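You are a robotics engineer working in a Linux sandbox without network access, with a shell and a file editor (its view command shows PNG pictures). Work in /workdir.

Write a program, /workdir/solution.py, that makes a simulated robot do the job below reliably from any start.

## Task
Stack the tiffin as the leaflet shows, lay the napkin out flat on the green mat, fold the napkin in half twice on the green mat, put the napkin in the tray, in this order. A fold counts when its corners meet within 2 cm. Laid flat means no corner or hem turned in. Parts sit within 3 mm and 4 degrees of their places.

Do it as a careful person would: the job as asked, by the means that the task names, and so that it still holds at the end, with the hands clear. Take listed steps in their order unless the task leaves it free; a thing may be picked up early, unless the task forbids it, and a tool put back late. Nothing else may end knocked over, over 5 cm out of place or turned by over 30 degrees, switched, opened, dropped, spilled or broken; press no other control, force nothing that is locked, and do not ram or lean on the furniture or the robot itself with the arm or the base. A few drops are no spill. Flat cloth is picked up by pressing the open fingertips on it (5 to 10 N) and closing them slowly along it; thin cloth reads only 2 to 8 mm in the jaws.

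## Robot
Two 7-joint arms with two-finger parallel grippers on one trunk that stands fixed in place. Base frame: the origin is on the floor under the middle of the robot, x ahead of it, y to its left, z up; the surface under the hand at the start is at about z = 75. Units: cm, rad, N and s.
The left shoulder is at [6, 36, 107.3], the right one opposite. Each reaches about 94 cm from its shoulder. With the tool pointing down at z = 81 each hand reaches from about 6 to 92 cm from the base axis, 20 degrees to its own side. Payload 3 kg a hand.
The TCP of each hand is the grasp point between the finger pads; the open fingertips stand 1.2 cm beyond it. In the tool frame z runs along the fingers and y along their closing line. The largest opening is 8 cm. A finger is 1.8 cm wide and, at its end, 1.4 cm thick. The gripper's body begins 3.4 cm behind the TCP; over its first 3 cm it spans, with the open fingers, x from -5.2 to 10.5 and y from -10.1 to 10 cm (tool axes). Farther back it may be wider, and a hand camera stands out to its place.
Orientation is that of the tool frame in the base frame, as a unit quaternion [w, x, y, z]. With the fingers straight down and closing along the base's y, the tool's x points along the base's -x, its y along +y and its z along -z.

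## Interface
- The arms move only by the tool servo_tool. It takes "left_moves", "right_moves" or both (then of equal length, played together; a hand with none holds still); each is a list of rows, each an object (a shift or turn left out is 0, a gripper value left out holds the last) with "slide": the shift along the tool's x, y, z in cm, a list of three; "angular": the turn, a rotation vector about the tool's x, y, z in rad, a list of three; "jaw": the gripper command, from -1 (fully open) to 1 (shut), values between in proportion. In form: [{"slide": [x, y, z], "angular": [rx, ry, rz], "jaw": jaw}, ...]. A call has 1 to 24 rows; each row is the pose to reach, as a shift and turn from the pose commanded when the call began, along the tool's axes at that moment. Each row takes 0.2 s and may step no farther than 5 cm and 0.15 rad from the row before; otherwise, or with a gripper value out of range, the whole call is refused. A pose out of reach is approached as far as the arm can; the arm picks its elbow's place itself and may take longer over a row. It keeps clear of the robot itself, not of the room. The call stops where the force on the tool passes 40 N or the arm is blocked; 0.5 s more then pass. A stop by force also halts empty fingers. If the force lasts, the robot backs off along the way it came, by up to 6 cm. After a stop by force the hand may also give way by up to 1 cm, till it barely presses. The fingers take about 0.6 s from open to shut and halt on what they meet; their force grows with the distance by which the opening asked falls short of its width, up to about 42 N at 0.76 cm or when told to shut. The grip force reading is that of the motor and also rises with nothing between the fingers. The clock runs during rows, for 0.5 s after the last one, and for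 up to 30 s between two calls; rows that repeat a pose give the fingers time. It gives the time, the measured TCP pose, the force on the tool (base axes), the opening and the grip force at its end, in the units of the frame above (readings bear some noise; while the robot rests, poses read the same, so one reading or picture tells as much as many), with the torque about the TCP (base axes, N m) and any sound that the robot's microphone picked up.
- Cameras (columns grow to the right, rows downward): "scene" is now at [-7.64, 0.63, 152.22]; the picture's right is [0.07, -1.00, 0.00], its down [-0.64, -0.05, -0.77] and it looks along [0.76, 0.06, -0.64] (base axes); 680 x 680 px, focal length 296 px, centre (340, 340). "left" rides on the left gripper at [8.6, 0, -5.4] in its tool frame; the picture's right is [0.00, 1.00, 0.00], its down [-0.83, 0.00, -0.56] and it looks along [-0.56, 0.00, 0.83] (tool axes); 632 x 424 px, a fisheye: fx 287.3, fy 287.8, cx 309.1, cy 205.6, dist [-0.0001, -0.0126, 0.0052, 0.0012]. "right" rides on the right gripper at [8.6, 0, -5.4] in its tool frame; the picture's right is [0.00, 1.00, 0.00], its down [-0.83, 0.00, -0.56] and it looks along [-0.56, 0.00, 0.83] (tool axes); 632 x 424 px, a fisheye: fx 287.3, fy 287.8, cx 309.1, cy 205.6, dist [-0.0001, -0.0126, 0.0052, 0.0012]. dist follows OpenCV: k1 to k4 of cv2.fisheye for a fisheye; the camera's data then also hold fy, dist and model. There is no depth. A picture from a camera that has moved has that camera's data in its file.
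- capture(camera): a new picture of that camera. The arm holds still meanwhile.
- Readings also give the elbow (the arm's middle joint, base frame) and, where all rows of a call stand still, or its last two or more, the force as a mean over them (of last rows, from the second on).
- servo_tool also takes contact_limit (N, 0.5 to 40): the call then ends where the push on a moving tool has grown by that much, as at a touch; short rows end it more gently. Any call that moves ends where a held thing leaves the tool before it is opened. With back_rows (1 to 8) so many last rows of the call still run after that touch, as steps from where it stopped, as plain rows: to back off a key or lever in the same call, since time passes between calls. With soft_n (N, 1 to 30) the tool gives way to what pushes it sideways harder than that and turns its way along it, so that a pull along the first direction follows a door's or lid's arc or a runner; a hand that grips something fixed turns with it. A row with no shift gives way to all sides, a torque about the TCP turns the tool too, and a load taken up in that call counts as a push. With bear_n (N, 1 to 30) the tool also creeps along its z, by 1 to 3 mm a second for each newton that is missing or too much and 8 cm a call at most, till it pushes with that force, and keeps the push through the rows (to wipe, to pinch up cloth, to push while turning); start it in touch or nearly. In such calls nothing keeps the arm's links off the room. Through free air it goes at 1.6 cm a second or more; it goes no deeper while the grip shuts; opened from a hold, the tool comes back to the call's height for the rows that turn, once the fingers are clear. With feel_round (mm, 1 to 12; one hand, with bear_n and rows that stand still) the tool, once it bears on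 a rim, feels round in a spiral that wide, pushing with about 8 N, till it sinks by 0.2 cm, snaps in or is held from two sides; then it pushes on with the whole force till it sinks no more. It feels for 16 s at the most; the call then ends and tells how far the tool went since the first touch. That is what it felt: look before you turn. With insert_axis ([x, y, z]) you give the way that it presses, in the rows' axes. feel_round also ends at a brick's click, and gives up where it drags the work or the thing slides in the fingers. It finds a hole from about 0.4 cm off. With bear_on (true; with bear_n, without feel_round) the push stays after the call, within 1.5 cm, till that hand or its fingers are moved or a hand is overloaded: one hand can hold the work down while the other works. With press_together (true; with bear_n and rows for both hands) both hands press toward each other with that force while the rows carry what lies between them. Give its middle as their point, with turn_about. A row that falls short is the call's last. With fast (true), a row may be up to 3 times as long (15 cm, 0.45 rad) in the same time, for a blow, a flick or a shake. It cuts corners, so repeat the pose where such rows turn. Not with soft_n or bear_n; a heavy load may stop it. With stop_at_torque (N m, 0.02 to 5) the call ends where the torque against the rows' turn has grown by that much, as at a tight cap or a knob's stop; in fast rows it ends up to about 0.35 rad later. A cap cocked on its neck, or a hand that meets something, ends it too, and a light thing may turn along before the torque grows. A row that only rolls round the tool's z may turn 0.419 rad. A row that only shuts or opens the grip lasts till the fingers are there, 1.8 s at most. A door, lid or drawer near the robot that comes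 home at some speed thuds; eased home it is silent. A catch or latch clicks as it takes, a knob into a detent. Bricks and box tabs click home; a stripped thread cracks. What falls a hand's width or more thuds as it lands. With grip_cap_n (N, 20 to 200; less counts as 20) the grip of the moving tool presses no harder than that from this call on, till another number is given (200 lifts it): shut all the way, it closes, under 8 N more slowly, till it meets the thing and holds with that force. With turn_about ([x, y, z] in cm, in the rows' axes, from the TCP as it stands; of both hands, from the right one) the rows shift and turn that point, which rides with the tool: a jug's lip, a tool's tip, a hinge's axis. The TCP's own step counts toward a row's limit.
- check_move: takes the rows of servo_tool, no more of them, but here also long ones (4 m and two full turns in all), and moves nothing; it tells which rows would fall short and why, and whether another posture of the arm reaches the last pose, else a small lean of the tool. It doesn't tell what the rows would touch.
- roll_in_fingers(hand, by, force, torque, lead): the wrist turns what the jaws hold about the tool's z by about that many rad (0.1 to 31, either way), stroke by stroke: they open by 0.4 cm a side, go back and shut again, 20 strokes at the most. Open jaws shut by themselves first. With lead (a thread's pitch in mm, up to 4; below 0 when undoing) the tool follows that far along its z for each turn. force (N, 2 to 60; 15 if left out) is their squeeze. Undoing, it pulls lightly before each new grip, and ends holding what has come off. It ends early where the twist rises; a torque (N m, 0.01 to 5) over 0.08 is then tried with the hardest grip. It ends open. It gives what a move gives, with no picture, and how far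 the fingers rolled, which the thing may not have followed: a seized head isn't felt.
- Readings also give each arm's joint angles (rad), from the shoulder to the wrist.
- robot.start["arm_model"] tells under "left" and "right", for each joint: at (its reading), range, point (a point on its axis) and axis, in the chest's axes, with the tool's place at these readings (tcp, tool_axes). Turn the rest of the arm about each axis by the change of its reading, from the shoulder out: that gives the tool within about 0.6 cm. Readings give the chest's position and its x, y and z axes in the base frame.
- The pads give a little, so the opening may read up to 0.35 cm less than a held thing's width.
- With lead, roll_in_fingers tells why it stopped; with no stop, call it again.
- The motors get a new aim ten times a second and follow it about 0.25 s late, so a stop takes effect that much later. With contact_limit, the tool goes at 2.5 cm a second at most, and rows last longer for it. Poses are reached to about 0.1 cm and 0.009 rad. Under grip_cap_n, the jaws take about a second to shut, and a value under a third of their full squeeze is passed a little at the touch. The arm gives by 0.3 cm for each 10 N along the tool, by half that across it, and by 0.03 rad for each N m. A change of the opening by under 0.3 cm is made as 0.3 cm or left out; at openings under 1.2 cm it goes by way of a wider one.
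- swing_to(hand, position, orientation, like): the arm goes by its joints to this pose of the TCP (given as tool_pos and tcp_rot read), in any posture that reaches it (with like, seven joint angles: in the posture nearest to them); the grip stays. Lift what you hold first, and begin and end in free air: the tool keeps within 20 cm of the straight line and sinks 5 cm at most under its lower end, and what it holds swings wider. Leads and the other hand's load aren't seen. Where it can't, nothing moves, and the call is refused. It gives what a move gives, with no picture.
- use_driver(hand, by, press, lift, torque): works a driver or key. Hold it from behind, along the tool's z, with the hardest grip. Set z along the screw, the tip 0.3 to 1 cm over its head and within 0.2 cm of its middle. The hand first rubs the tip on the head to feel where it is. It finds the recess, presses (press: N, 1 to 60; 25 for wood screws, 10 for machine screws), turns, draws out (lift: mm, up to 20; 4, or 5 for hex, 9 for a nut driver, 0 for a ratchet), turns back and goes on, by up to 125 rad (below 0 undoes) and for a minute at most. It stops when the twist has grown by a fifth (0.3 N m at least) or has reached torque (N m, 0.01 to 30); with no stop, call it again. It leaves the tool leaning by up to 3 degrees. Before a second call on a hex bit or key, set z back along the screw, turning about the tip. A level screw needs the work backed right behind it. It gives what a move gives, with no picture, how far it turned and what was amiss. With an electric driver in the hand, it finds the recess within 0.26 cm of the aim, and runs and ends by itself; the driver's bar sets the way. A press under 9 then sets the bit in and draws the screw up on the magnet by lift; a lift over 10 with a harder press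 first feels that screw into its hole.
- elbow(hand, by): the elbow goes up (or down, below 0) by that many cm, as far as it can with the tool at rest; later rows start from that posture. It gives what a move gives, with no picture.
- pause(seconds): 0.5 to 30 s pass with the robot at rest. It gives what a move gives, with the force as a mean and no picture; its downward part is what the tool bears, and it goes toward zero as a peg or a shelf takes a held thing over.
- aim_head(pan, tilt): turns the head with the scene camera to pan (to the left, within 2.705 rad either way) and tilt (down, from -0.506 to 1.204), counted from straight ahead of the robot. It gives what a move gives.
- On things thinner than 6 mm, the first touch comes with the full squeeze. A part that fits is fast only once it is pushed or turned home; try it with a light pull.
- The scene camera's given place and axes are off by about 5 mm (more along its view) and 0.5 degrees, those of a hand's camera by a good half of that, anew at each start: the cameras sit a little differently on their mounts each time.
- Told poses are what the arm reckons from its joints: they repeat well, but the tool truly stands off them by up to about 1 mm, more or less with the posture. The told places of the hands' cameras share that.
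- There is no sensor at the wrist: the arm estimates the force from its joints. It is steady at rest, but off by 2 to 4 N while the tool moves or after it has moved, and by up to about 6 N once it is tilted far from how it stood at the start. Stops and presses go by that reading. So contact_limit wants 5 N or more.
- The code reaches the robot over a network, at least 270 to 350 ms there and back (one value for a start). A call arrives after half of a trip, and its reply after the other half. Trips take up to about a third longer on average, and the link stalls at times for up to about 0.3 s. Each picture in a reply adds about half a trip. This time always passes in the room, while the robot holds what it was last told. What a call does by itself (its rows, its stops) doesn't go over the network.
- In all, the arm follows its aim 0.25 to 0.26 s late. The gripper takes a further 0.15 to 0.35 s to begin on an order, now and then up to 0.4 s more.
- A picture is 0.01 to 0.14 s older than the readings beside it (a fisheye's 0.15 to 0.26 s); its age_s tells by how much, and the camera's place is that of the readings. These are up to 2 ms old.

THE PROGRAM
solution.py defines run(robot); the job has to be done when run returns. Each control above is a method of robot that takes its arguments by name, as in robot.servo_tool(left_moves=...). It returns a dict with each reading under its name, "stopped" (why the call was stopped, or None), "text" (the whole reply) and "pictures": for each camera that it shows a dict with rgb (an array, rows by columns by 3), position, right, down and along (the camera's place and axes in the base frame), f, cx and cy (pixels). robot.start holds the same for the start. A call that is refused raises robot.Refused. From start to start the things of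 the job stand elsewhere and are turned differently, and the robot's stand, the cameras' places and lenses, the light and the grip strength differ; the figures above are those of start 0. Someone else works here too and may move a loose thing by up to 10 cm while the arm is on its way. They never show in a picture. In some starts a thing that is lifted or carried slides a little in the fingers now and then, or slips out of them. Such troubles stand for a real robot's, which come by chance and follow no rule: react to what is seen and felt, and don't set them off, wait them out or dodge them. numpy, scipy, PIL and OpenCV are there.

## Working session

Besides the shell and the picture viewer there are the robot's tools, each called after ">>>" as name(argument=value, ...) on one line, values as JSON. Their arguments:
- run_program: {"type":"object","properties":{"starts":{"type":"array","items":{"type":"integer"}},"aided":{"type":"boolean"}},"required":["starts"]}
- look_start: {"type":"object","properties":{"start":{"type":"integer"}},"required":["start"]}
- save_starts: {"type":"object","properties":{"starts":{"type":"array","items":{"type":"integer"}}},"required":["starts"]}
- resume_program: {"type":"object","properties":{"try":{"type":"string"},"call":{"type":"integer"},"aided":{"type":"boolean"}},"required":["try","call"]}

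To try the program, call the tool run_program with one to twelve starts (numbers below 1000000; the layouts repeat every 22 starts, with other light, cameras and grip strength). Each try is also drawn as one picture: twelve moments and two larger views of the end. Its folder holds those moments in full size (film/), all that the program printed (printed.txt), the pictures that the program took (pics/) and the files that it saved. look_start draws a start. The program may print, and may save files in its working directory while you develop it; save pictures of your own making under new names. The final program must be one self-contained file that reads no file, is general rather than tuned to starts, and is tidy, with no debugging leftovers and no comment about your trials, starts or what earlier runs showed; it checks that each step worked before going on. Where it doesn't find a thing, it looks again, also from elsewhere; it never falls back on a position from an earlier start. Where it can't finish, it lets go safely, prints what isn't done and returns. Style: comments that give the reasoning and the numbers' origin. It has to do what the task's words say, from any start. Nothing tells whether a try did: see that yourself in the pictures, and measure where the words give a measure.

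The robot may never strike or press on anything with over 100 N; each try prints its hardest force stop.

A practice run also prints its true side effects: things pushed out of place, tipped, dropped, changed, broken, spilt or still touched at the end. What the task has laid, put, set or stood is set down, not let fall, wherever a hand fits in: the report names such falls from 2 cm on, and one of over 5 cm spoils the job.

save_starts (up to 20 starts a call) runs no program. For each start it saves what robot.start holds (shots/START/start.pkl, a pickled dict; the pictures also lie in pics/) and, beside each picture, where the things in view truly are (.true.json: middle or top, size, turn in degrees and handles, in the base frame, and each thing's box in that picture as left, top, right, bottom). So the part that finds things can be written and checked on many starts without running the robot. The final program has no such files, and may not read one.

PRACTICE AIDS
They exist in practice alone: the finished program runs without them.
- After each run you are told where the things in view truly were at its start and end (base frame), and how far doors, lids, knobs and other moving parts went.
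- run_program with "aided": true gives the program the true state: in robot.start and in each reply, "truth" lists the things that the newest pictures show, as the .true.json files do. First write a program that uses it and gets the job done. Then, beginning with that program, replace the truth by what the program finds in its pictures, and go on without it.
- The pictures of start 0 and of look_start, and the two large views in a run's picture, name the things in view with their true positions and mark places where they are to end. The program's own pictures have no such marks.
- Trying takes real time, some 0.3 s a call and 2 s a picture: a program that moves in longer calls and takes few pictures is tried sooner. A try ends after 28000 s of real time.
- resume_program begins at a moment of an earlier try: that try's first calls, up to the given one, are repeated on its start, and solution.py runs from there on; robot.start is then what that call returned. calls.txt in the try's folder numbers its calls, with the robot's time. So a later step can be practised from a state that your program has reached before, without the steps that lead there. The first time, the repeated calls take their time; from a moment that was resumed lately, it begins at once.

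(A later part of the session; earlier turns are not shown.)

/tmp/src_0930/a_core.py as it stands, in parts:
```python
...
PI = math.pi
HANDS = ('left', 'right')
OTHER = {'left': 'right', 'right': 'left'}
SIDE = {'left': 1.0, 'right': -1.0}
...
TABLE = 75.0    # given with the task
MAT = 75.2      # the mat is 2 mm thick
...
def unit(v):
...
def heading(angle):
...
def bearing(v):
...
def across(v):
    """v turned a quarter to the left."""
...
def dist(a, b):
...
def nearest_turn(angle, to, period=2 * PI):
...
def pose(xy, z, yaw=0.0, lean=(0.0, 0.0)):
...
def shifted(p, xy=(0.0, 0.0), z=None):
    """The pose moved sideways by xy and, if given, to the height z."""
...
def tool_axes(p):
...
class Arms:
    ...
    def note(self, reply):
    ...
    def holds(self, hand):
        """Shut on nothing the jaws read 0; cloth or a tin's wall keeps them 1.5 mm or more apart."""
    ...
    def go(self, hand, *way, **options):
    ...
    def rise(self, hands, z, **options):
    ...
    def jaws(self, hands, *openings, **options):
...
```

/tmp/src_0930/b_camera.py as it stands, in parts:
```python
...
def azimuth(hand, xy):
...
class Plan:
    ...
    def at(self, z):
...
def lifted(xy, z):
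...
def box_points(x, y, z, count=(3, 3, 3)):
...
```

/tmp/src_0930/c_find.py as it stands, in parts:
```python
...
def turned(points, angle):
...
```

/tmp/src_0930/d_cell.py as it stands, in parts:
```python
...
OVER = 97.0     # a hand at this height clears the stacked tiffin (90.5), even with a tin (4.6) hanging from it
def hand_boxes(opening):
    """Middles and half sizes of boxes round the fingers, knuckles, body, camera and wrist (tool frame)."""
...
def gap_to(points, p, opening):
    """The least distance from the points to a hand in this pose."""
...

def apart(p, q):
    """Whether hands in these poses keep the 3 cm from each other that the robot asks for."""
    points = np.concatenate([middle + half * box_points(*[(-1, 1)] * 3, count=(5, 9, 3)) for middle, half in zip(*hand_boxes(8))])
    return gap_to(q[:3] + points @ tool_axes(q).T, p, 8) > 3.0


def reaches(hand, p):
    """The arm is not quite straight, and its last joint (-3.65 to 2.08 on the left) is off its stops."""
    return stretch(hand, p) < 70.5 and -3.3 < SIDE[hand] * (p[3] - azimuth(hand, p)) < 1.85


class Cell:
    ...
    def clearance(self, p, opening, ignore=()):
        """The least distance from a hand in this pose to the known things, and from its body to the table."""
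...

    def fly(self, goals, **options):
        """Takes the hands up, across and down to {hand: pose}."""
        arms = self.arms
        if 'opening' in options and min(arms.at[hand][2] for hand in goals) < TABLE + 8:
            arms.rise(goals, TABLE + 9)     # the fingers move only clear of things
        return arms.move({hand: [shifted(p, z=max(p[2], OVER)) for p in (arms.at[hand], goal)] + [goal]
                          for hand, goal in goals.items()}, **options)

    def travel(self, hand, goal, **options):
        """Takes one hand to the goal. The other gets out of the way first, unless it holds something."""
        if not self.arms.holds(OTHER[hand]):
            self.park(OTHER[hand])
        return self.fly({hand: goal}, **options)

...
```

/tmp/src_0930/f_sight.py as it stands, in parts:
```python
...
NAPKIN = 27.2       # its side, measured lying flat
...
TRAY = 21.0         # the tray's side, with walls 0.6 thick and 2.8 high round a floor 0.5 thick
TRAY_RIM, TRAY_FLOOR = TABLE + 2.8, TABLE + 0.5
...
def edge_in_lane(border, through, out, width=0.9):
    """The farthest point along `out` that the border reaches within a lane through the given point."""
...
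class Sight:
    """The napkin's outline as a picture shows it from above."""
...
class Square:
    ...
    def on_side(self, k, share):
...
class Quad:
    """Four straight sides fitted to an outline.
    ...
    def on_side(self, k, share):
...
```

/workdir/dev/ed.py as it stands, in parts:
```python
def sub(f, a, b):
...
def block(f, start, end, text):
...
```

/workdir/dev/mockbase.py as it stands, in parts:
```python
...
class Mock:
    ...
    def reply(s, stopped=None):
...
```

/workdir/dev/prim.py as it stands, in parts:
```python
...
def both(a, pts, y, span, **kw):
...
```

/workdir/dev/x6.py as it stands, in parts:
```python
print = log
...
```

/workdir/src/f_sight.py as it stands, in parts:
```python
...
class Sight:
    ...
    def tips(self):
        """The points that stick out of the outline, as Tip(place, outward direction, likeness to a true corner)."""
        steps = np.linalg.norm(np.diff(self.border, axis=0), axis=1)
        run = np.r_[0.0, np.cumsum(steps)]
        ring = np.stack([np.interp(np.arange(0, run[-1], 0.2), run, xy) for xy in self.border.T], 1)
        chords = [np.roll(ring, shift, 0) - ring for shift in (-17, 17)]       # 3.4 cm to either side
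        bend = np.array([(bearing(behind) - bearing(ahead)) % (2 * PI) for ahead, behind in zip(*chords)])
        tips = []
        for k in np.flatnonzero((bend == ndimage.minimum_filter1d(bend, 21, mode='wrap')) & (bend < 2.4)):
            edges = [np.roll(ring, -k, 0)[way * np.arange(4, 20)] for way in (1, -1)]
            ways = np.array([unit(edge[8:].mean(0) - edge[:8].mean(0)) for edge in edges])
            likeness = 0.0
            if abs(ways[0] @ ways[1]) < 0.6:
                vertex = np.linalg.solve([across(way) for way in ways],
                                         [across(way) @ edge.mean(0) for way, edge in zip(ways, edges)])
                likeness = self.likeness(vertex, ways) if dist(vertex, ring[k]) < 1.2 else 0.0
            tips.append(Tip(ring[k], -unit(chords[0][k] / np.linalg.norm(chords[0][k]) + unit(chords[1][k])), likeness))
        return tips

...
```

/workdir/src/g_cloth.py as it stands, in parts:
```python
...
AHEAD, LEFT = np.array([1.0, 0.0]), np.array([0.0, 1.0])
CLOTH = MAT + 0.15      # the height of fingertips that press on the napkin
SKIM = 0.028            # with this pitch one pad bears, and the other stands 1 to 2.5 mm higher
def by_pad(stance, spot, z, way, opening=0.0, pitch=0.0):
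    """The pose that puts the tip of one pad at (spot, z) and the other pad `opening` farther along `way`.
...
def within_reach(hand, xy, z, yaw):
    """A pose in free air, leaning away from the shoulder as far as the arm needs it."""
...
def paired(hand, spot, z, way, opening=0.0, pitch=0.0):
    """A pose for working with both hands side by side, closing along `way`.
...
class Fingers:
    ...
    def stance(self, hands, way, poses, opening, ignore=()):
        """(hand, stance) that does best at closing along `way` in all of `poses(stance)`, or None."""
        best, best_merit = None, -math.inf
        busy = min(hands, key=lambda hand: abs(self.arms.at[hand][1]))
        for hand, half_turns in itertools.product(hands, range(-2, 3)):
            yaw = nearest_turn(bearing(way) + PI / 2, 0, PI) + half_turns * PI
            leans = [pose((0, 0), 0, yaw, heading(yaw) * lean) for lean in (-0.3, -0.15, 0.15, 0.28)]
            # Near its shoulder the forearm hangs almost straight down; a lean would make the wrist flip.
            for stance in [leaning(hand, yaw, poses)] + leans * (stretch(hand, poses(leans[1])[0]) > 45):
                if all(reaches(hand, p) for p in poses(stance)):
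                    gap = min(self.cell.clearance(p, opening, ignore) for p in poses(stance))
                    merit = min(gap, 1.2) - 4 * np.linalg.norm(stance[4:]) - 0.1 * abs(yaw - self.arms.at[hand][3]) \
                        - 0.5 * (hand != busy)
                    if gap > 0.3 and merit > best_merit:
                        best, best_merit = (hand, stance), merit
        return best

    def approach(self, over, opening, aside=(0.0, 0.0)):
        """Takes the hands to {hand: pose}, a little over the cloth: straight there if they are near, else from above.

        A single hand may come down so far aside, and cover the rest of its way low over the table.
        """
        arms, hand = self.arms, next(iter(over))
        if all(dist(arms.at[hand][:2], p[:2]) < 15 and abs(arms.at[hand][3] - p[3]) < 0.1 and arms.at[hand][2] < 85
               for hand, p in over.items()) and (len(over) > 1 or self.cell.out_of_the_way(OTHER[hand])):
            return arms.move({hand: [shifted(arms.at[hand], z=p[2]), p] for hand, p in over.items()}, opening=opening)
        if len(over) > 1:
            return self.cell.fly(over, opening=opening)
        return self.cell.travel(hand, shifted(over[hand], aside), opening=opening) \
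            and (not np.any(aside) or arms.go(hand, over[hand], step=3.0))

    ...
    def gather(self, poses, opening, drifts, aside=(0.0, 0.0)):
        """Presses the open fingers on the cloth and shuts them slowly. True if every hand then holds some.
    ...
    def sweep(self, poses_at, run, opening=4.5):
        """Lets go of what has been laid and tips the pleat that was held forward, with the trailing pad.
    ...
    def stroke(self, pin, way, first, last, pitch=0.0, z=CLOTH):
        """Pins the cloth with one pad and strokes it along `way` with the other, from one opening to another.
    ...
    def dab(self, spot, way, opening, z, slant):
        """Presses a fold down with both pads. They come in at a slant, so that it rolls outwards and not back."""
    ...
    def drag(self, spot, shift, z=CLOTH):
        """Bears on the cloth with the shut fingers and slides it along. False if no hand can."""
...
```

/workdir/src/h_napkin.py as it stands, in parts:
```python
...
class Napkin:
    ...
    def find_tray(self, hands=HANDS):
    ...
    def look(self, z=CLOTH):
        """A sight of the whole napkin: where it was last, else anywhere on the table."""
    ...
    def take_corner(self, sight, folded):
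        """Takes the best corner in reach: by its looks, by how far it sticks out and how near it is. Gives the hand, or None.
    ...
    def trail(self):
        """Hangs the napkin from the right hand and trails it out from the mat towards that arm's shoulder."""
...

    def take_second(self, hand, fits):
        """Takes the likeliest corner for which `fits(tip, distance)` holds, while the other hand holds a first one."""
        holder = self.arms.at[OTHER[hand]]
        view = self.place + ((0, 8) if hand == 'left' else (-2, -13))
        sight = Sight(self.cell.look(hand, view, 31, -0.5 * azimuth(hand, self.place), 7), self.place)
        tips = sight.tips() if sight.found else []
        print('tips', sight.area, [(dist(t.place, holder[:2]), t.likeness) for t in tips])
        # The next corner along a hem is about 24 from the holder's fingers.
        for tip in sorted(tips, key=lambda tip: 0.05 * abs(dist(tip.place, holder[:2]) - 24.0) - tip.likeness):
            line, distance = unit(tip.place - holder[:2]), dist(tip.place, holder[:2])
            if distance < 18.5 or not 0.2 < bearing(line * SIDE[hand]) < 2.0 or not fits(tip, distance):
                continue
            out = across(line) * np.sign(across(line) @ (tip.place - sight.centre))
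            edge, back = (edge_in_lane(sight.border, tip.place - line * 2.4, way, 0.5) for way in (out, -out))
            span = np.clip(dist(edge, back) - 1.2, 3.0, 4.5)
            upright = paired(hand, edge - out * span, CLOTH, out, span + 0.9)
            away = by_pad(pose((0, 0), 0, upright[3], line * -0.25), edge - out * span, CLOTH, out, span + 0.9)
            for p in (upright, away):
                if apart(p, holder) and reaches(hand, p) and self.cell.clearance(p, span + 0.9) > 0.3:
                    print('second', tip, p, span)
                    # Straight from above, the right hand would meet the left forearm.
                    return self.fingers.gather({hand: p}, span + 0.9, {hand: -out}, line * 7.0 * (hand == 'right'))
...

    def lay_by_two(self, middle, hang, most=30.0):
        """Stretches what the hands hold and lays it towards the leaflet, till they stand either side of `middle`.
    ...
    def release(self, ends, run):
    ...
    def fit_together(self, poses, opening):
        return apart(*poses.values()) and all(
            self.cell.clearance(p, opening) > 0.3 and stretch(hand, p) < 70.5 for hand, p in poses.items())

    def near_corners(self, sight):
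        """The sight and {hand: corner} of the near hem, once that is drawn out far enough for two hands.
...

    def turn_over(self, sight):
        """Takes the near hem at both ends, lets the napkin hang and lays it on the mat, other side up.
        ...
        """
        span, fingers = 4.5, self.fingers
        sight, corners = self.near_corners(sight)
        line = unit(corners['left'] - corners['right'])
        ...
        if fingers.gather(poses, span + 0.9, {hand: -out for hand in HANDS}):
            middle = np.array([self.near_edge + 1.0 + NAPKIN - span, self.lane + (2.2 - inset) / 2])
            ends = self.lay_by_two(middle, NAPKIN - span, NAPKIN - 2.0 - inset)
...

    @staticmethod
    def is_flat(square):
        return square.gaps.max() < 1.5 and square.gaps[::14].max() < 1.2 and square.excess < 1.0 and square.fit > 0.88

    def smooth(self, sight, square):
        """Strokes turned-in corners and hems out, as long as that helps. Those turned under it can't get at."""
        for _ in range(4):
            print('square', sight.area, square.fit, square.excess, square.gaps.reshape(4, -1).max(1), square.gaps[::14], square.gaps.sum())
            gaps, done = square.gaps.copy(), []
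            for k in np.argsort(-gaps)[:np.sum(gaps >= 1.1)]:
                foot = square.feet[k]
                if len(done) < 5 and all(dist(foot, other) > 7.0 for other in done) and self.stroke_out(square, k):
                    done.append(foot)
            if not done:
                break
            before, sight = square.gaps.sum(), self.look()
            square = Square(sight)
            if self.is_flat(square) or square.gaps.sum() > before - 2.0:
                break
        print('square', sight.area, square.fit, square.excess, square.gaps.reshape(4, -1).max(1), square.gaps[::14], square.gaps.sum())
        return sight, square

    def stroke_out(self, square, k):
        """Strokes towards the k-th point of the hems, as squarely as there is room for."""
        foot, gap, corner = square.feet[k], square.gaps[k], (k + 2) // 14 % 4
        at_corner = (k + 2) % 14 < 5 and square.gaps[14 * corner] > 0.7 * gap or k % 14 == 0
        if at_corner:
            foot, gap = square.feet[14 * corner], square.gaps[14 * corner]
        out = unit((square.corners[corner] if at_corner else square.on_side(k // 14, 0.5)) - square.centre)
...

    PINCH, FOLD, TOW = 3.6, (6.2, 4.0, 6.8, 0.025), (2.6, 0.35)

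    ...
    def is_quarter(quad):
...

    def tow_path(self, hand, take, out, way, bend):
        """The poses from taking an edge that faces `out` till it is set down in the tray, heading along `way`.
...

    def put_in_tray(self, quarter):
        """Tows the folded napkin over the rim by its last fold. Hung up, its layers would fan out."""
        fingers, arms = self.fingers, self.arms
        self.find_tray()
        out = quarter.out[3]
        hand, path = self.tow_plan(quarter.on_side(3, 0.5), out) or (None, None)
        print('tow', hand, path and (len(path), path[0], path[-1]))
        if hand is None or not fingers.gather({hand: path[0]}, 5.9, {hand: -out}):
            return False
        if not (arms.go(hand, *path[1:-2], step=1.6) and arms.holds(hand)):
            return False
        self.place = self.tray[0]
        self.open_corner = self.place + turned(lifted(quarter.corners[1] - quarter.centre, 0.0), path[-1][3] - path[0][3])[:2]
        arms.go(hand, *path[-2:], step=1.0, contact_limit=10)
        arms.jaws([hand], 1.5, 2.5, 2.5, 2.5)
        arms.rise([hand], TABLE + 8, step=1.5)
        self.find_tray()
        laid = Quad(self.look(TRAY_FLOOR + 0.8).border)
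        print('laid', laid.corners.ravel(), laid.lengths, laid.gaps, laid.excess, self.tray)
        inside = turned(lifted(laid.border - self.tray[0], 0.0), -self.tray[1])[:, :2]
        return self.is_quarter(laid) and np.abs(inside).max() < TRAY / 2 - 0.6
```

View /workdir/v/a.png

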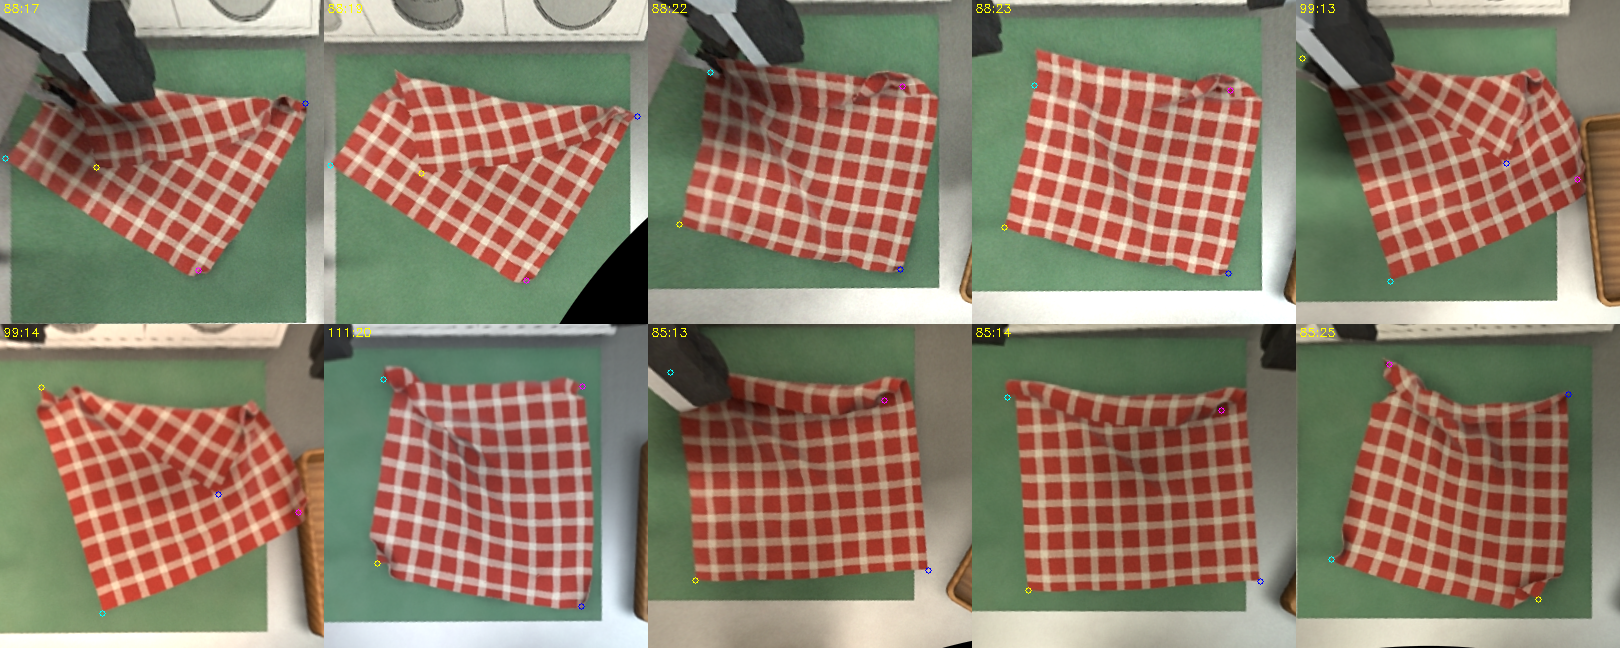

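```bash
cd /workdir; cp -r src /tmp/src_1100; cat dev/ed.py; cat dev/m2.py | head -60; cat src/e_tiffin.py
```

```text
def sub(f, a, b):
    f = '/workdir/' + f
    s = open(f).read(); assert s.count(a) == 1, (f, a, s.count(a)); open(f, 'w').write(s.replace(a, b))
def block(f, start, end, text):
    f = '/workdir/' + f
    s = open(f).read(); a = s.index(start); b = s.index(end, a + 1) if end else len(s)
    open(f, 'w').write(s[:a] + text + s[b:])
G, H, F, D = 'src/g_cloth.py', 'src/h_napkin.py', 'src/f_sight.py', 'src/d_cell.py'
exec(open('/workdir/dev/mockbase.py').read())
print = lambda *a: None
for y0 in (2.5, -7.5, 12.5, 22.5):
    m, cell, n = setup(y0)
    m.poly, m.square = sq(52.5, y0 - 14, -0.15, 24)
    n.find_tray()
    m.poly, m.square = sq(51.2, y0 - 15.1, 0); s = n.look(); Q = Square(s)
    m.stage = 'home'; _print('home', n.turn_over(s)); n.fingers.put_down()
    m.stage = 'fold1'; m.poly = rect(64.7, 78.0, n.lane - 13.6, n.lane + 13.6); strip = n.fold_across(Q)
    m.stage = 'fold2'; m.poly = rect(64.7, 78.0, n.lane - 13.6, n.lane - 0.6); q = n.fold_along(strip); _print(q is not None)
    m.stage = 'tray'; _print(n.put_in_tray(q))
    _print(y0, 't', round(m.t))
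    for k, v in m.worst.items(): _print('   ', k, v)
    m.worst = {}; m.stage = 'open'; m.poly = np.array([(83,-24),(87.7,-24),(89,-30),(91.6,-40.3),(82,-44.5),(75,-34),(83,-29)]) + (0, y0 - 2.5); n.place = m.poly.mean(0); s = n.look()
    n.take_corner(s, False); n.trail(); hold = cell.arms.at['right'][:2]; spot = hold + heading(0.6) * 24
    n.fingers.gather({'left': paired('left', spot, CLOTH, heading(0.7 + PI / 2), 5.4)}, 5.4, {'left': np.zeros(2)}); n.release(n.lay_by_two(n.mat + (5.5, -3.5), 22.7), 3.0); n.fingers.put_down()
    for k, v in m.worst.items(): _print('   ', k, v)
    m.worst = {}; m.stage = 'unfold'; m.poly = rect(63.7, 78.0, n.lane - 13.6, n.lane + 13.6); n.place = m.poly.mean(0); _print(n.unfold(Quad(n.look().border))); n.fingers.put_down()
    m.stage = 'unq'; m.poly = rect(64.7, 78.0, n.lane - 13.6, n.lane - 0.6); n.open_corner = m.poly[0]; n.place = m.poly.mean(0); _print(n.take_corner(n.look(), True), cell.arms.at['right']); n.trail(); n.fingers.put_down()
    m.stage = 'unt'; m.poly = turned(lifted(rect(-6.5, 6.5, -6.5, 6.5), 0), -0.3)[:, :2] + n.tray[0]; n.open_corner = m.poly[2]; n.place = m.poly.mean(0); _print(n.take_corner(n.look(), True), cell.arms.at['right']); n.trail(); n.fingers.put_down()
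    for k, v in m.worst.items(): _print('   ', k, v)


# ---------------------------------------------------------------- the tiffin

# The order is the leaflet's. Sizes were measured in pictures and by touch; heights count from the table.
PARTS = ('rice tin', 'dal tin', 'stew tin', 'lid')
NEST = 3.9          # a tin is 4.6 high and sinks 0.7 into the one below
FLOOR = 0.3         # the carrier's base plate
BASE = circle(4.52, 0.4)
FRAME = joined(line((6.1, -2.5, 7.5), (6.1, 2.5, 7.5)),     # the bail hangs towards x, the posts stand along y
               *(line((x, y, 2.0), (x, y, 12.0)) for x in (-0.8, 0.8) for y in (-5.0, 5.0)))

# The wire of a part's rim, that rim's height, the radius and height of the grip, the opening for it,
# and the least swing in the fingers that a picture shows for sure (the fingers hide half of the lid).
Kind = collections.namedtuple('Kind', 'rim height radius grip opening swing')
# A tin is pinched by its wall, with the fingertips just short of the food; the lid by its knob (2.3 wide).
TIN = Kind(joined(circle(4.55, 0.0), circle(4.67, 0.0)), height=4.58, radius=4.64, grip=4.2, opening=2.0, swing=0.07)
LID = Kind(circle(4.76, 0.0, 64), height=0.8, radius=0.0, grip=3.0, opening=5.0, swing=0.14)


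def kind_of(name):
    return LID if name == 'lid' else TIN


def food_in(pictures, xy):
    """Green and blue as shares of red are about 0.45 and 0.2 in stew, 0.75 and 0.2 in dal, 0.95 and 0.9 in rice."""
    red, green, blue = colour_at(pictures, xy, 2.0, TABLE + 3.5)
    return 'rice tin' if blue > 0.6 * red else 'dal tin' if green > 0.6 * red else 'stew tin'


def has_knob(pictures, xy):
    """The black knob is about half as bright as the lid round it."""
    return colour_at(pictures, xy, 0.5, TABLE + 3.4).sum() < 0.7 * colour_at(pictures, xy, 3.0, TABLE + 1.4).sum()


def find_parts(pictures, centre, half):
    """{name: xy} of the tins and the lid. True rims fit by 0.4 and more, chance ones by 0.3 at most."""
    found = {}
    for fit, xy in best_places(pictures, TIN.rim, centre, half, 6, TABLE + TIN.height):
        if fit > 0.33:
            found.setdefault(food_in(pictures, xy), xy)
    for fit, xy in best_places(pictures, LID.rim, centre, half, 6, TABLE + LID.height):
        if fit > 0.3 and has_knob(pictures, xy):
            found.setdefault('lid', xy)
    return found


def top_ring(count):
    """The topmost circle of the carrier with so many parts in it."""
    kind = kind_of(PARTS[count - 1])
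    return kind.rim + [0, 0, FLOOR + NEST * (count - 1) + kind.height] if count else BASE


def find_stack(pictures, count, centre, half):
    """(fit, axis, the way that the bail hangs): the ring gives likely places, posts and bail decide."""
    ring = top_ring(count)
    return max((fit_turning(pictures, joined(ring, FRAME), xy) for _, xy in best_places(pictures, ring, centre, half, 6)),
               key=lambda found: found[0])


class Tiffin:
    """Stacks the tins and the lid in the carrier, with the hand on whose side it stands."""

    def __init__(self, cell):
        self.cell, self.arms = cell, cell.arms
        self.hand = self.axis = self.bail = None
        self.places = {}
        self.count = 0

    def stack(self):
        if not any(self.look_round(hand) for hand in HANDS):
            raise GiveUp('the carrier is not to be seen')
        failures = 0
        while self.count < len(PARTS):
            name = PARTS[self.count]
            if name in self.places and self.put_on(name):
                continue
            failures += 1
            if failures > 12 or not self.look_round(self.hand):
                raise GiveUp(f'the {name} could not be stacked')
        if not (self.press_home() or self.press_home()):
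            raise GiveUp('the lid does not go down')

    def look_round(self, hand):
        """Finds the carrier and the loose parts anew, if need be from three more sides. True if the carrier is seen."""
        side, seen = SIDE[hand], False
        centre = self.cell.mat[:2] + (0, 32 * side)
        for turns in ((1.2, 0.0, -1.2), (-0.6, 1.6, 0.6)):
            pictures = [self.cell.look(hand, centre + shift, 32, side * turn)
                        for turn, shift in zip(turns, ((0, 4 * side), (-9, -2 * side), (6, -6 * side)))]
            places = find_parts(pictures, centre, (32, 28))
            # A part that is nowhere on the table may have got into the carrier without being seen there.
            counts = [self.count] + [self.count + 1] * (self.hand is not None and PARTS[self.count] not in places)
            (fit, axis, bail), count = max(((find_stack(pictures, count, centre, (26, 22)), count) for count in counts),
                                           key=lambda found: found[0][0])
            if fit > 0.27:      # the carrier fits by 0.35 and more, other things by 0.22 at most
                self.hand, self.axis, self.bail, self.count, seen = hand, axis, bail, count, True
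                self.places = {name: xy for name, xy in places.items() if name in PARTS[count:] and dist(xy, axis) > 5}
                self.note_obstacles()
                if len(self.places) == len(PARTS) - count:
                    break
        return seen

    def note_obstacles(self):
        posts = box_points((-0.8, 0.8), (-5.6, 5.6), (1, 14), (2, 2, 10))
        bail = box_points((1, 6.4), (-5.6, 5.6), (7, 11.5), (4, 7, 2))
        tins = [circle(4.8, FLOOR + NEST * k + 0.7)[0] for k in range(self.count + 1)]
        obstacles = self.cell.obstacles
        obstacles['tiffin'] = turned(np.concatenate([posts, bail] + tins), self.bail) + lifted(self.axis, TABLE)
        for name in PARTS:
            obstacles.pop(name, None)
        for name, xy in self.places.items():
            obstacles[name] = np.r_[circle(4.8, kind_of(name).height)[0], [[0, 0, 3.5]]] + lifted(xy, TABLE)

    def plan(self, name):
        """The hand's pose for taking the part and its yaw for setting it in, or None.

        A tin goes in held on the side away from the bail, where the gripper's body passes between the posts.
        The lid can lie so far off that the fingers have to lean.
        """
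        kind, hand, xy = kind_of(name), self.hand, self.places[name]
        easy = azimuth(hand, self.axis) - 0.7 * SIDE[hand]      # the middle of the wrist's range
        leans = (0.0,) if kind is TIN else (0.0, 0.2, 0.4, 0.6, -0.2, -0.4, -0.6)
        best, best_merit = None, -math.inf
        for yaw, side, lean in itertools.product(np.arange(-4.5, 4.5, 0.13), (1, -1), leans):
            take = pose(xy + across(heading(yaw)) * side * kind.radius, TABLE + kind.grip, yaw, heading(yaw) * lean)
            yaw_in = nearest_turn(self.bail + side * PI / 2, easy) if kind is TIN else nearest_turn(self.bail, yaw, PI)
            if not reaches(hand, take) or not reaches(hand, pose(self.axis, TABLE + 8, yaw_in)):
                continue
            gap = self.cell.clearance(take, kind.opening, ignore=(name,))
            merit = min(gap, 3.0) - 3 * abs(lean) - 0.2 * abs(yaw - yaw_in) - 0.2 * abs(yaw - easy)
            if gap > 0.4 and merit > best_merit:
                best, best_merit = (take, yaw_in), merit
        return best

    def take(self, name):
        """Looks at the part from just above, follows it if it has moved, and grips it. Gives the plan, or None."""
        arms, hand, kind = self.arms, self.hand, kind_of(name)
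        for _ in range(3):
            plan = self.plan(name)
            if plan is None:
                return None
            take, yaw_in = plan
            self.cell.travel(hand, shifted(take, z=take[2] + 5), opening=kind.opening)
            picture = self.cell.picture(hand)
            fit, xy = best_places([picture], kind.rim, self.places[name], 2.0, z=TABLE + kind.height)[0]
            if fit < 0.27:
                return None
            shift, self.places[name] = xy - self.places[name], xy
            if np.linalg.norm(shift) < 0.8:
                take = shifted(take, shift)
                if arms.go(hand, shifted(take, z=take[2] + 3), take, step=1.0, contact_limit=6):
                    arms.jaws([hand], 0, 0)
                    if arms.holds(hand):
                        return take, yaw_in
                    arms.jaws([hand], kind.opening)
                return None
        return None

    def put_on(self, name):
        """Takes the part to the carrier and sets it in. True if it is then seen in its place."""
        arms, hand, kind = self.arms, self.hand, kind_of(name)
        plan = self.take(name)
        if plan is None:
            return False
        take, yaw_in = plan
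        rim = turned(lifted(self.places.pop(name), TABLE + kind.height) - take[:3], yaw_in - take[3])
        put = pose(self.axis - rim[:2], TABLE + FLOOR + NEST * self.count + kind.grip, yaw_in,
                   turned(lifted(take[4:], 0.0), yaw_in - take[3]))
        if not (self.cell.travel(hand, shifted(put, z=OVER), step=2.5) and self.set_in(put, kind, rim)):
            if arms.holds(hand):
                self.cell.travel(hand, shifted(take, z=take[2] + 3), step=2.5)
                arms.touch([hand], take[2] - 1.0)
            self.let_go(kind)
            return False
        self.let_go(kind)
        fit, xy = best_places([self.cell.picture(hand)], top_ring(self.count + 1), self.axis, 1.5)[0]
        if fit < 0.27 or dist(xy, self.axis) > 0.8:
            return False
        # Only a shift beyond a part's play in its seat (1.5 mm) means that the carrier has moved.
        self.axis = self.axis + unit(xy - self.axis) * max(dist(xy, self.axis) - 0.15, 0.0)
        self.count += 1
        self.note_obstacles()
        return True

    def press_home(self):
        """A light push on the knob seats a lid that has wedged askew. True if it is then down."""
        arms, hand = self.arms, self.hand
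        knob = pose(self.axis, TABLE + FLOOR + 3 * NEST + 3.5 + TIP, arms.at[hand][3])
        self.cell.travel(hand, shifted(knob, z=knob[2] + 1.8), opening=0)
        arms.touch([hand], knob[2] - 0.8)
        ring = [shifted(knob, heading(turn) * 0.15, arms.at[hand][2]) for turn in np.arange(8) * PI / 2]
        arms.play({hand: [(p, None) for p in ring + [arms.at[hand]] * 2]}, bear_n=8)
        high = arms.at[hand][2] - knob[2]
        arms.rise([hand], OVER)
        return abs(high) < 0.5

    def let_go(self, kind):
        self.arms.jaws([self.hand], kind.opening - 0.5, None)
        self.arms.rise([self.hand], OVER, step=2.5)

    def set_in(self, put, kind, rim):
        """Lowers the held part to its seat, unless it has swung in the fingers or the carrier has gone."""
        arms, hand = self.arms, self.hand
        picture = self.cell.picture(hand)
        fit, slide, swing = fit_in_hand(picture, kind.rim + rim)
        if not arms.holds(hand) or fit > 0.2 and abs(swing) > kind.swing:
            return False
        if fit > 0.2 and np.linalg.norm(slide) > 0.35:      # less than that is within the fit's own error
            put = shifted(put, -slide[:2], put[2] - slide[2])
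        picture.hide(arms.at[hand][:3] + rim + np.r_[circle(4.8, 0.0)[0], circle(4.8, -kind.height)[0]])
        if best_places([picture], top_ring(self.count), self.axis, 0.3)[0][0] < 0.15:
            return False
        z = TABLE + 14.5 + kind.grip
        for shift in (0.0, 0.3, -0.3):
            aim = shifted(put, heading(self.bail) * shift)
            arms.go(hand, shifted(aim, z=max(z, arms.at[hand][2])), shifted(aim, z=z))
            self.lower(aim, kind)
            high = arms.at[hand][2] - put[2]
            # On its seat it stops within 0.3 of the height reckoned, on the rim below it 0.7 higher.
            if not arms.holds(hand) or not 0.45 < high < 1.3:
                return arms.holds(hand) and -0.7 < high <= 0.45
            z = put[2] + 2.0
            arms.rise([hand], z)
        return False

    def lower(self, put, kind):
        """Lowers the held part till it bears.

        The posts leave a tin 1 mm a side, and one that comes 3 mm off their middle wedges in their flared
        ends (12.5 to 14 high). A wiggle lets it slide in; a smaller one does the same at the seat.
        """
        along, sideways = heading(self.bail), across(heading(self.bail))
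        rows, z = [], self.arms.at[self.hand][2]
        while z > put[2] - 0.8:
            foot, phase = z - kind.grip - TABLE, len(rows) * PI / 2
            flare = np.interp(foot, (10.8, 12.0, 13.6, 14.4), (0.0, 0.33, 0.33, 0.0)) * (kind is TIN)
            nest = np.interp(z - put[2], (0.0, 0.4, 1.0, 1.3), (0.0, 0.15, 0.15, 0.0))
            rows.append((shifted(put, sideways * flare * math.sin(phase) + along * nest * math.cos(phase), z), None))
            z -= 0.15 if flare or z < put[2] + 1.8 else 0.5
        self.arms.play({self.hand: rows}, contact_limit=6)
```

```bash
cd /workdir; cat > /tmp/e.py <<'E'
import sys; sys.path.insert(0,'/workdir/dev')
from ed import *
block(D, "    @staticmethod\n    def parked", "    def fly(", '''    @staticmethod
    def parked(hand):
        """Nearer than 55 to the shoulder, the upper arm would stand upright and could turn over."""
        return pose((56.0, 66.0 * SIDE[hand]), 102.0)

    def out_of_the_way(self, hand):
        return dist(self.arms.at[hand][:3], self.parked(hand)[:3]) < 2

    def twisted(self, hand):
        """Whether the shoulder or the wrist has turned over, and would soon run into a stop."""
        joints = self.arms.reply[hand + '_joint angles']
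        return abs(joints[2]) > 1.3 or abs(joints[4]) > 1.5 or joints[5] < 0

    def park(self, hand):
        """Takes the hand out to its side, where it is swung back if it is twisted."""
        arms, goal = self.arms, self.parked(hand)
        if not self.out_of_the_way(hand) and not self.fly({hand: goal}) and arms.at[hand][2] < OVER - 1:
            # What blocks the way up is the other arm.
            arms.go(hand, shifted(arms.at[hand], (-4.0, 7.0 * SIDE[hand]), max(arms.at[hand][2], TABLE + 9)))
            self.fly({hand: goal})
        clear = arms.at[hand][2] > OVER - 1 and arms.at[hand][0] < 70       # a swing strays by up to 20 and sinks by 5
        if clear and (self.twisted(hand) or not self.out_of_the_way(hand)):
            print('SWING', hand, arms.reply[hand + '_joint angles'])
            arms.at[hand] = goal
            arms.note(arms.robot.swing_to(hand=hand, position=goal[:3].tolist(), orientation=[0, 0, 1, 0],
                                          like=[azimuth(hand, goal), 0.2, 0, 2.0, 0, 1.0, azimuth(hand, goal)]))

''')
sub(D, '''        if not self.arms.holds(OTHER[hand]):
            self.park(OTHER[hand])
        return''', '''        if self.twisted(hand) and not self.arms.holds(hand):
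            self.park(hand)
        if not self.arms.holds(OTHER[hand]):
            self.park(OTHER[hand])
        return''')
sub(G, "- 0.5 * (hand != busy)", "- 0.9 * (hand != busy)")
sub(G, '''        if len(over) > 1:
            return self.cell.fly(over, opening=opening)''', '''        if len(over) > 1:
            for hand in filter(self.cell.twisted, over):
                self.cell.park(hand)
            return self.cell.fly(over, opening=opening)''')

block(H, "    def take_second(", "    def lay_by_two(", '''    def look_past(self, hand):
        """A sight of the napkin while the other hand holds it."""
        view = self.place + ((0, 8) if hand == 'left' else (-2, -13))
        return Sight(self.cell.look(hand, view, 31, -0.5 * azimuth(hand, self.place), 7), self.place)

    def take_second(self, hand, sight, tips, top_layer):
        """Takes the first of these corners that there is room at, while the other hand holds on.

        A pad that sweeps in from outside takes all the layers, one that starts on the cloth only the top one.
        """
        holder = self.arms.at[OTHER[hand]]
        print('tips', sight.area, [(dist(t.place, holder[:2]), t.likeness) for t in tips])
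        for tip in tips:
            line = unit(tip.place - holder[:2])
            if dist(tip.place, holder[:2]) < 18.5 or not 0.2 < bearing(line * SIDE[hand]) < 2.0:
                continue
            out = across(line) * np.sign(across(line) @ (tip.place - sight.centre))
            edge, back = (edge_in_lane(sight.border, tip.place - line * 2.4, way, 0.5) for way in (out, -out))
            span = np.clip(dist(edge, back) - 1.2, 3.0, 5.4 if top_layer else 4.5)
            opening = span + (-0.4 if top_layer else 0.9)
            upright = paired(hand, edge - out * span, CLOTH, out, opening)
            away = by_pad(pose((0, 0), 0, upright[3], line * -0.25), edge - out * span, CLOTH, out, opening)
            for p, room in ((upright, 4.5), (away, 3.0)):
                if hands_gap(p, holder) > room and reaches(hand, p) and self.cell.clearance(p, opening) > 0.3:
                    print('second', tip, p, span)
                    # Straight from above, the right hand would meet the left forearm.
                    return self.fingers.gather({hand: p}, opening, {hand: out if top_layer else -out},
                                               line * 7.0 * (hand == 'right'))
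        return False

    def open_up(self, sight, folded):
        """Opens a crumpled napkin.

        Trailed by one corner it shows a second, mostly the opposite one. Stretched between these it
        lies down as a triangle, whose apex is a neighbour of both.
        """
        arms = self.arms
        if not (self.take_corner(sight, folded) == 'right' and self.trail()):
            return
        sight = self.look_past('left')
        # The next corner along a hem is about 24 from the fingers.
        tips = sorted(sight.tips(), key=lambda tip: 0.05 * abs(dist(tip.place, arms.at['right'][:2]) - 24.0) - tip.likeness)
        ends = self.take_second('left', sight, tips, False) and self.lay_by_two(self.mat + (5.5, -3.5), NAPKIN - 4.5)
        if not ends:
            return
        self.release({'right': ends['right']}, 3.0)
        # The left hand holds on, turned and leaning so as to leave room at the apex.
        arms.go('left', shifted(arms.at['left'], AHEAD * 3.0, MAT + 3.0),
                pose(ends['left'] + AHEAD * 3.5, MAT + 3.0, 1.1, heading(1.1) * -0.12), step=1.5)
        sight = self.look_past('right')
        # Of two apexes the left one is the better: no layer lies across its hem, to hang over it afterwards.
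        tips = sorted((tip for tip in sight.tips() if tip.out[0] < -0.6 and dist(tip.place, arms.at['left'][:2]) < 27.5),
                      key=lambda tip: -tip.place @ heading(2.6))
        if sight.area < 0.57 * NAPKIN ** 2 and self.take_second('right', sight, tips, True):
            self.release(self.lay_by_two(self.mat + (7.0, -3.5), NAPKIN - 4.5), 4.3)

''')
sub(F, '''likeness to a true corner)."""
''', '''likeness to a true corner)."""
        if not self.found:
            return []
''')
block(D, "def apart(", "def reaches(", '''def hands_gap(p, q):
    """The distance between hands in these poses. The robot asks for 3."""
    points = np.concatenate([middle + half * box_points(*[(-1, 1)] * 3, count=(5, 9, 3)) for middle, half in zip(*hand_boxes(8))])
    return gap_to(q[:3] + points @ tool_axes(q).T, p, 8)


''')
sub(H, "return apart(*poses.values()) and all(", "return hands_gap(*poses.values()) > 3.0 and all(")

block(H, "    def near_corners(", "    def turn_over(", '''    def hem_grips(self, sight, corners):
        """({hand: pose} for taking the near hem at both ends, the left hand's distance from its corner), or None."""
        line = unit(corners['left'] - corners['right'])
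        out = across(line)
        for inset in (2.2, 3.4, 4.6):       # the left hand may need more room beside the tiffin
            spots = {'left': corners['left'] - line * inset, 'right': corners['right'] + line * 2.2}
            poses = {hand: paired(hand, edge_in_lane(sight.border, spot, out) - out * 4.5, CLOTH, out, 5.4)
                     for hand, spot in spots.items()}
            if self.fit_together(poses, 5.4):
                return poses, inset
        return None

    def draw_hem_out(self, sight):
        """Drags a corner of the near hem towards its place till the hem is long and free enough for two hands."""
        for last in (False, False, True):
            corners = {hand: sight.border[np.argmax(sight.border @ (-1, SIDE[hand]))] for hand in HANDS}
            grips, line = self.hem_grips(sight, corners), unit(corners['left'] - corners['right'])
            print('near', corners, bool(grips))
            if last or grips and dist(*corners.values()) > 23.5:
                break
            hand = min(HANDS, key=lambda hand: (corners[hand][1] - self.lane) * SIDE[hand])
            shift = (self.near_edge + 3.0, self.lane + SIDE[hand] * NAPKIN / 2) - corners[hand]
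            spot = corners[hand] - (line * SIDE[hand] + across(line)) * 1.7
            print('drag', hand, shift)
            if not any(self.fingers.drag(spot, unit(shift) * min(np.linalg.norm(shift), 10.0) * share) for share in (1.0, 0.75, 0.5)):
                break
            sight = self.look()
        return grips

''')
block(H, "        span, fingers = 4.5, self.fingers\n", "            middle = np.array([self.near_edge + 1.0", '''        span, fingers, grips = 4.5, self.fingers, self.draw_hem_out(sight)
        if grips is None:
            return False
        poses, inset = grips
        if fingers.gather(poses, span + 0.9, {hand: across(heading(p[3])) * -1 for hand, p in poses.items()}):
''')
sub(H, "PINCH, FOLD, TOW = 3.6, (6.2, 4.0, 6.8, 0.025), (2.6, 0.35)", "PINCH, FOLD, CARRY = 3.6, (4.7, 5.0, 5.8, 0.035), (4.5, -1)")

block(H, "    def tow_path(", None, '''    def put_in_tray(self, quarter):
        """Carries the folded napkin by its open side, so that its layers can't part, and lays it in the tray."""
        fingers, arms, (inset, same_side) = self.fingers, self.arms, self.CARRY
        self.find_tray()
        if inset:
            span, edge, out = 4.5, quarter.on_side(1, inset / quarter.lengths[1]), quarter.out[1]
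        else:
            span, edge, out = 5.5, quarter.corners[1], unit(quarter.out[0] + quarter.out[1])
        pin = edge - out * span

        def poses(stance):
            return [by_pad(stance, pin, CLOTH + 0.3, out, span + 0.9, -0.075)]

        hand, stance = fingers.stance(['right'], out, poses, span + 0.9) or fingers.stance(['left'], out, poses, span + 0.9) or (None, None)
        print('carry', hand, stance)
        if hand is None or not fingers.gather({hand: poses(stance)[0]}, span + 0.9, {hand: -out}):
            return False
        middle, turn = self.tray[0], nearest_turn(self.tray[1] - bearing(quarter.out[1]), 0.0, PI / 2)
        way, upright = heading(bearing(out) + turn) * same_side, pose((0, 0), 0, stance[3] + turn)
        hang = ((pin - quarter.border) @ out).max()
        end = middle + way * ((pin - quarter.centre) @ out - 0.8 * (same_side < 0)) \\
            + across(way) * same_side * 0.6 * ((pin - quarter.centre) @ across(out))
        path = [by_pad(upright, end - way * back, TRAY_FLOOR + 0.4 + height, way, 0.0, 0.25 * pitch) for back, height, pitch in (
            (hang + 1.2, hang + 5.0, 0.0), (hang + 1.2, hang + 1.0, 0.0), (0.5 * hang + 1.5, 0.8 * hang, 0.4),
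            (0.15 * hang + 1.0, 0.45 * hang, 0.8), (0.0, 1.3, 1.0))]
        here = arms.at[hand]
        if not (arms.go(hand, shifted(here, -out * 2.0, here[2] + 6.0), within_reach(hand, here[:2] - out * 6.0, path[0][2], here[3]), step=1.5)
                and arms.go(hand, path[0], path[0], path[0], step=2.5) and arms.holds(hand)):
            return False
        self.peek('hanging')
        self.place = middle
        self.open_corner = middle + way * 6.5 + across(way) * same_side * -6.5
        if not (arms.go(hand, *path[1:], step=1.2) and arms.holds(hand)):
            return False
        self.peek('laid')
        if same_side > 0:
            arms.jaws([hand], 1.5, 3.0, 3.0, 3.0)
            arms.rise([hand], TABLE + 8, step=1.5)
            self.peek('released')
            fingers.dab(end + way * 1.0, across(way), 5.0, TRAY_FLOOR + 0.6, way * 0.0)
        else:
            fingers.sweep(lambda ahead, height, opening: {
                hand: by_pad(upright, end + way * ahead, TRAY_FLOOR + 0.5 + height, way, opening, 0.25)}, 4.5, 3.0)
            fingers.stroke(self.open_corner - way * 9.0 + across(way) * same_side * 2.3, way, 0.0, 7.6, SKIM, TRAY_FLOOR + 0.55)
        self.find_tray()
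        laid = Quad(self.look(TRAY_FLOOR + 0.8).border)
        print('laid', laid.corners.ravel(), laid.lengths, laid.gaps, laid.excess, self.tray)
        inside = turned(lifted(laid.border - self.tray[0], 0.0), -self.tray[1])[:, :2]
        return self.is_quarter(laid) and np.abs(inside).max() < TRAY / 2 - 0.6

    def peek(self, tag):
        pass
''')
E
python3 /tmp/e.py; grep -n "apart(" src/*.py; cat dev/mockbase.py
```

```text
"""dry run of the napkin code: ideal arms, painted pictures"""
exec(open('/workdir/dev/off.py').read())
SHAKE = True; START = 0
class Mock:
    def __init__(s, y0):
        s.y0 = y0; s.P = {h: np.array([58., 30 * SIDE[h], 105]) for h in HANDS}; s.R = {h: np.diag([-1., 1, -1]) for h in HANDS}; s.w = {h: 8. for h in HANDS}
        s.t = 0; s.start = s.reply(); s.poly = np.array([(83,-24),(87.7,-24),(89,-30),(91.6,-40.3),(82,-44.5),(75,-34),(83,-29)]) + (0, y0 - 2.5); s.cell = None; s.square = (np.zeros(2), 0.3); s.worst = {}
    def reply(s, stopped=None):
        r = {'stopped': stopped, 'text': '', 'time_s': s.t}
        for h in HANDS:
            q = Rotation.from_matrix(s.R[h]).as_quat(); r[h + '_tool_pos'] = s.P[h].copy(); r[h + '_tcp_rot'] = [q[3], *q[:3]]; r[h + '_gripper_width'] = s.w[h]; r[h + '_wrist_force'] = 0; r[h + '_joint angles'] = [0, 0, 0, 2, 0, 1, 0]
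        return r
    def servo_tool(s, contact_limit=None, bear_n=None, fast=False, **m):
        stop = None; paths = {}
        for h in HANDS:
            rows = m.get(h + '_moves')
            if not rows: continue
            assert 1 <= len(rows) <= 24
            P0, R0 = s.P[h], s.R[h]; s.t += 0.2 * len(rows) / len(m) + 0.8 / len(m)
            for r in rows:
                P = P0 + R0 @ r['slide']; R = R0 @ Rotation.from_rotvec(r['angular']).as_matrix()
                assert dist(P, s.P[h]) <= (15 if fast else 5) and np.linalg.norm(Rotation.from_matrix(s.R[h].T @ R).as_rotvec()) <= 0.15, (h, P, s.P[h])
                s.P[h], s.R[h] = P, R
                if 'jaw' in r: s.w[h] = max(4 * (1 - r['jaw']), 0.2)
                q = Rotation.from_matrix(R).as_quat(); p = pose_from(P, [q[3], *q[:3]], s.cell.arms.at[h][3])
                if s.cell.obstacles:
                    for k, v, bad in (('stretch', stretch(h, p), lambda v: v > 71), ('clear', -s.cell.clearance(p, s.w[h]), lambda v: v > -0.3), ('wrist', SIDE[h] * (p[3] - azimuth(h, p)), lambda v: v > 2.1)):
                        key = (s.stage, h, k)
                        if bad(v) and v > s.worst.get(key, (-99,))[0]: s.worst[key] = (round(v, 2), p.round(2))
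                if contact_limit and P[2] < 76.5: stop = 'touch'; break
                if contact_limit and P[2] > 90 and dist(s.P['left'], s.P['right']) > 23: stop = 'touch'; break
                paths.setdefault(h, []).append((p, s.w[h]))
        n = max([len(v) for v in paths.values()] + [0])
        for i in range(n):
            pp = {h: paths[h][min(i, len(paths[h]) - 1)] if h in paths else (pose_from(s.P[h], s.reply()[h + '_tcp_rot'], 0), 0) for h in HANDS}
            if dist(pp['left'][0][:3], pp['right'][0][:3]) < 40:
                mi, ha = hand_boxes(pp['left'][1]); pts = np.concatenate([a + b * box_points(*[(-1, 1)] * 3, (5, 5, 5)) for a, b in zip(mi, ha)]); pts = pp['left'][0][:3] + pts @ tool_axes(pp['left'][0]).T
                mi, ha = hand_boxes(pp['right'][1]); g = np.linalg.norm(np.maximum(np.abs(((pts - pp['right'][0][:3]) @ tool_axes(pp['right'][0]))[:, None] - mi) - ha, 0), axis=-1).min()
                key = (s.stage, 'hands')
                if g < 3.5 and -g > s.worst.get(key, (-99,))[0]: s.worst[key] = (round(-g, 2), pp['left'][0].round(2), pp['right'][0].round(2))
        return s.reply(stop)
    def capture(s, camera):
        c, n = math.cos(CAMERA_TILT), math.sin(CAMERA_TILT); C = s.R[camera] @ np.array([[0, 1, 0], [-c, 0, -n], [-n, 0, c]]).T
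        d = dict(position=s.P[camera] + s.R[camera] @ CAMERA, right=C[:, 0], down=C[:, 1], along=C[:, 2], f=287.3, fy=287.8, cx=309.1, cy=205.6, dist=np.zeros(4), rgb=np.full((424, 632, 3), 150, np.uint8))
        p = Picture(d, s.cell.arms.at[camera], 8, np.zeros(6))
        def paint(poly, z, col):
            pts = np.concatenate([np.linspace(a, b, 30) for a, b in zip(poly, np.roll(poly, -1, 0))]); cv2.fillPoly(d['rgb'], [(p.project(lifted(pts, z)) * 16).astype(np.int32)], col, shift=4)
        paint(turned(lifted(rect(-10.5, 10.5, -10.5, 10.5), 0), -0.3)[:, :2] + (57, s.y0 - 33), TRAY_RIM, (160, 120, 80)); keep = d['rgb'].copy(); paint(s.poly, 75.4, (170, 60, 55)); mask = (d['rgb'] != keep).any(-1)
        o, a = s.square
        for k in range(-3, 13):
            for r in (rect(1 + 2.92 * k, 1.9 + 2.92 * k, -9, 36), rect(-9, 36, 1 + 2.92 * k, 1.9 + 2.92 * k)): paint(turned(lifted(r, 0), a)[:, :2] + o, 75.4, (190, 150, 140))
        d['rgb'][~mask] = keep[~mask]
        return {'pictures': {camera: d}}
rect = lambda a, b, c, d: np.array([(a, c), (b, c), (b, d), (a, d)], float)

import builtins; _print = builtins.print
def sq(x, y, a, far=27.2, near=0): return turned(lifted(rect(near, far, 0, 27.2), 0), a)[:, :2] + (x, y), (np.array([x, y]), a)
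def setup(y0):
    m = Mock(y0); cell = m.cell = Cell(m); cell.mat = np.array([66.55, y0, 0, 32.4, 34.8]); m.stage = 'start'
    leaflet = box_points((0, 0), (-23, 23), (0, 27), count=(1, 24, 14)); leaflet[:, 0] = 16.6 + 0.6 * leaflet[:, 2]; cell.obstacles['leaflet'] = leaflet + (66.55, y0, 75)
    t = Tiffin(cell); t.axis = cell.mat[:2] + (-8.5, 24.5); t.bail = 0.0; t.count = 4; t.note_obstacles()
    n = Napkin(cell); n.place = cell.mat[:2].copy()
    return m, cell, n
```

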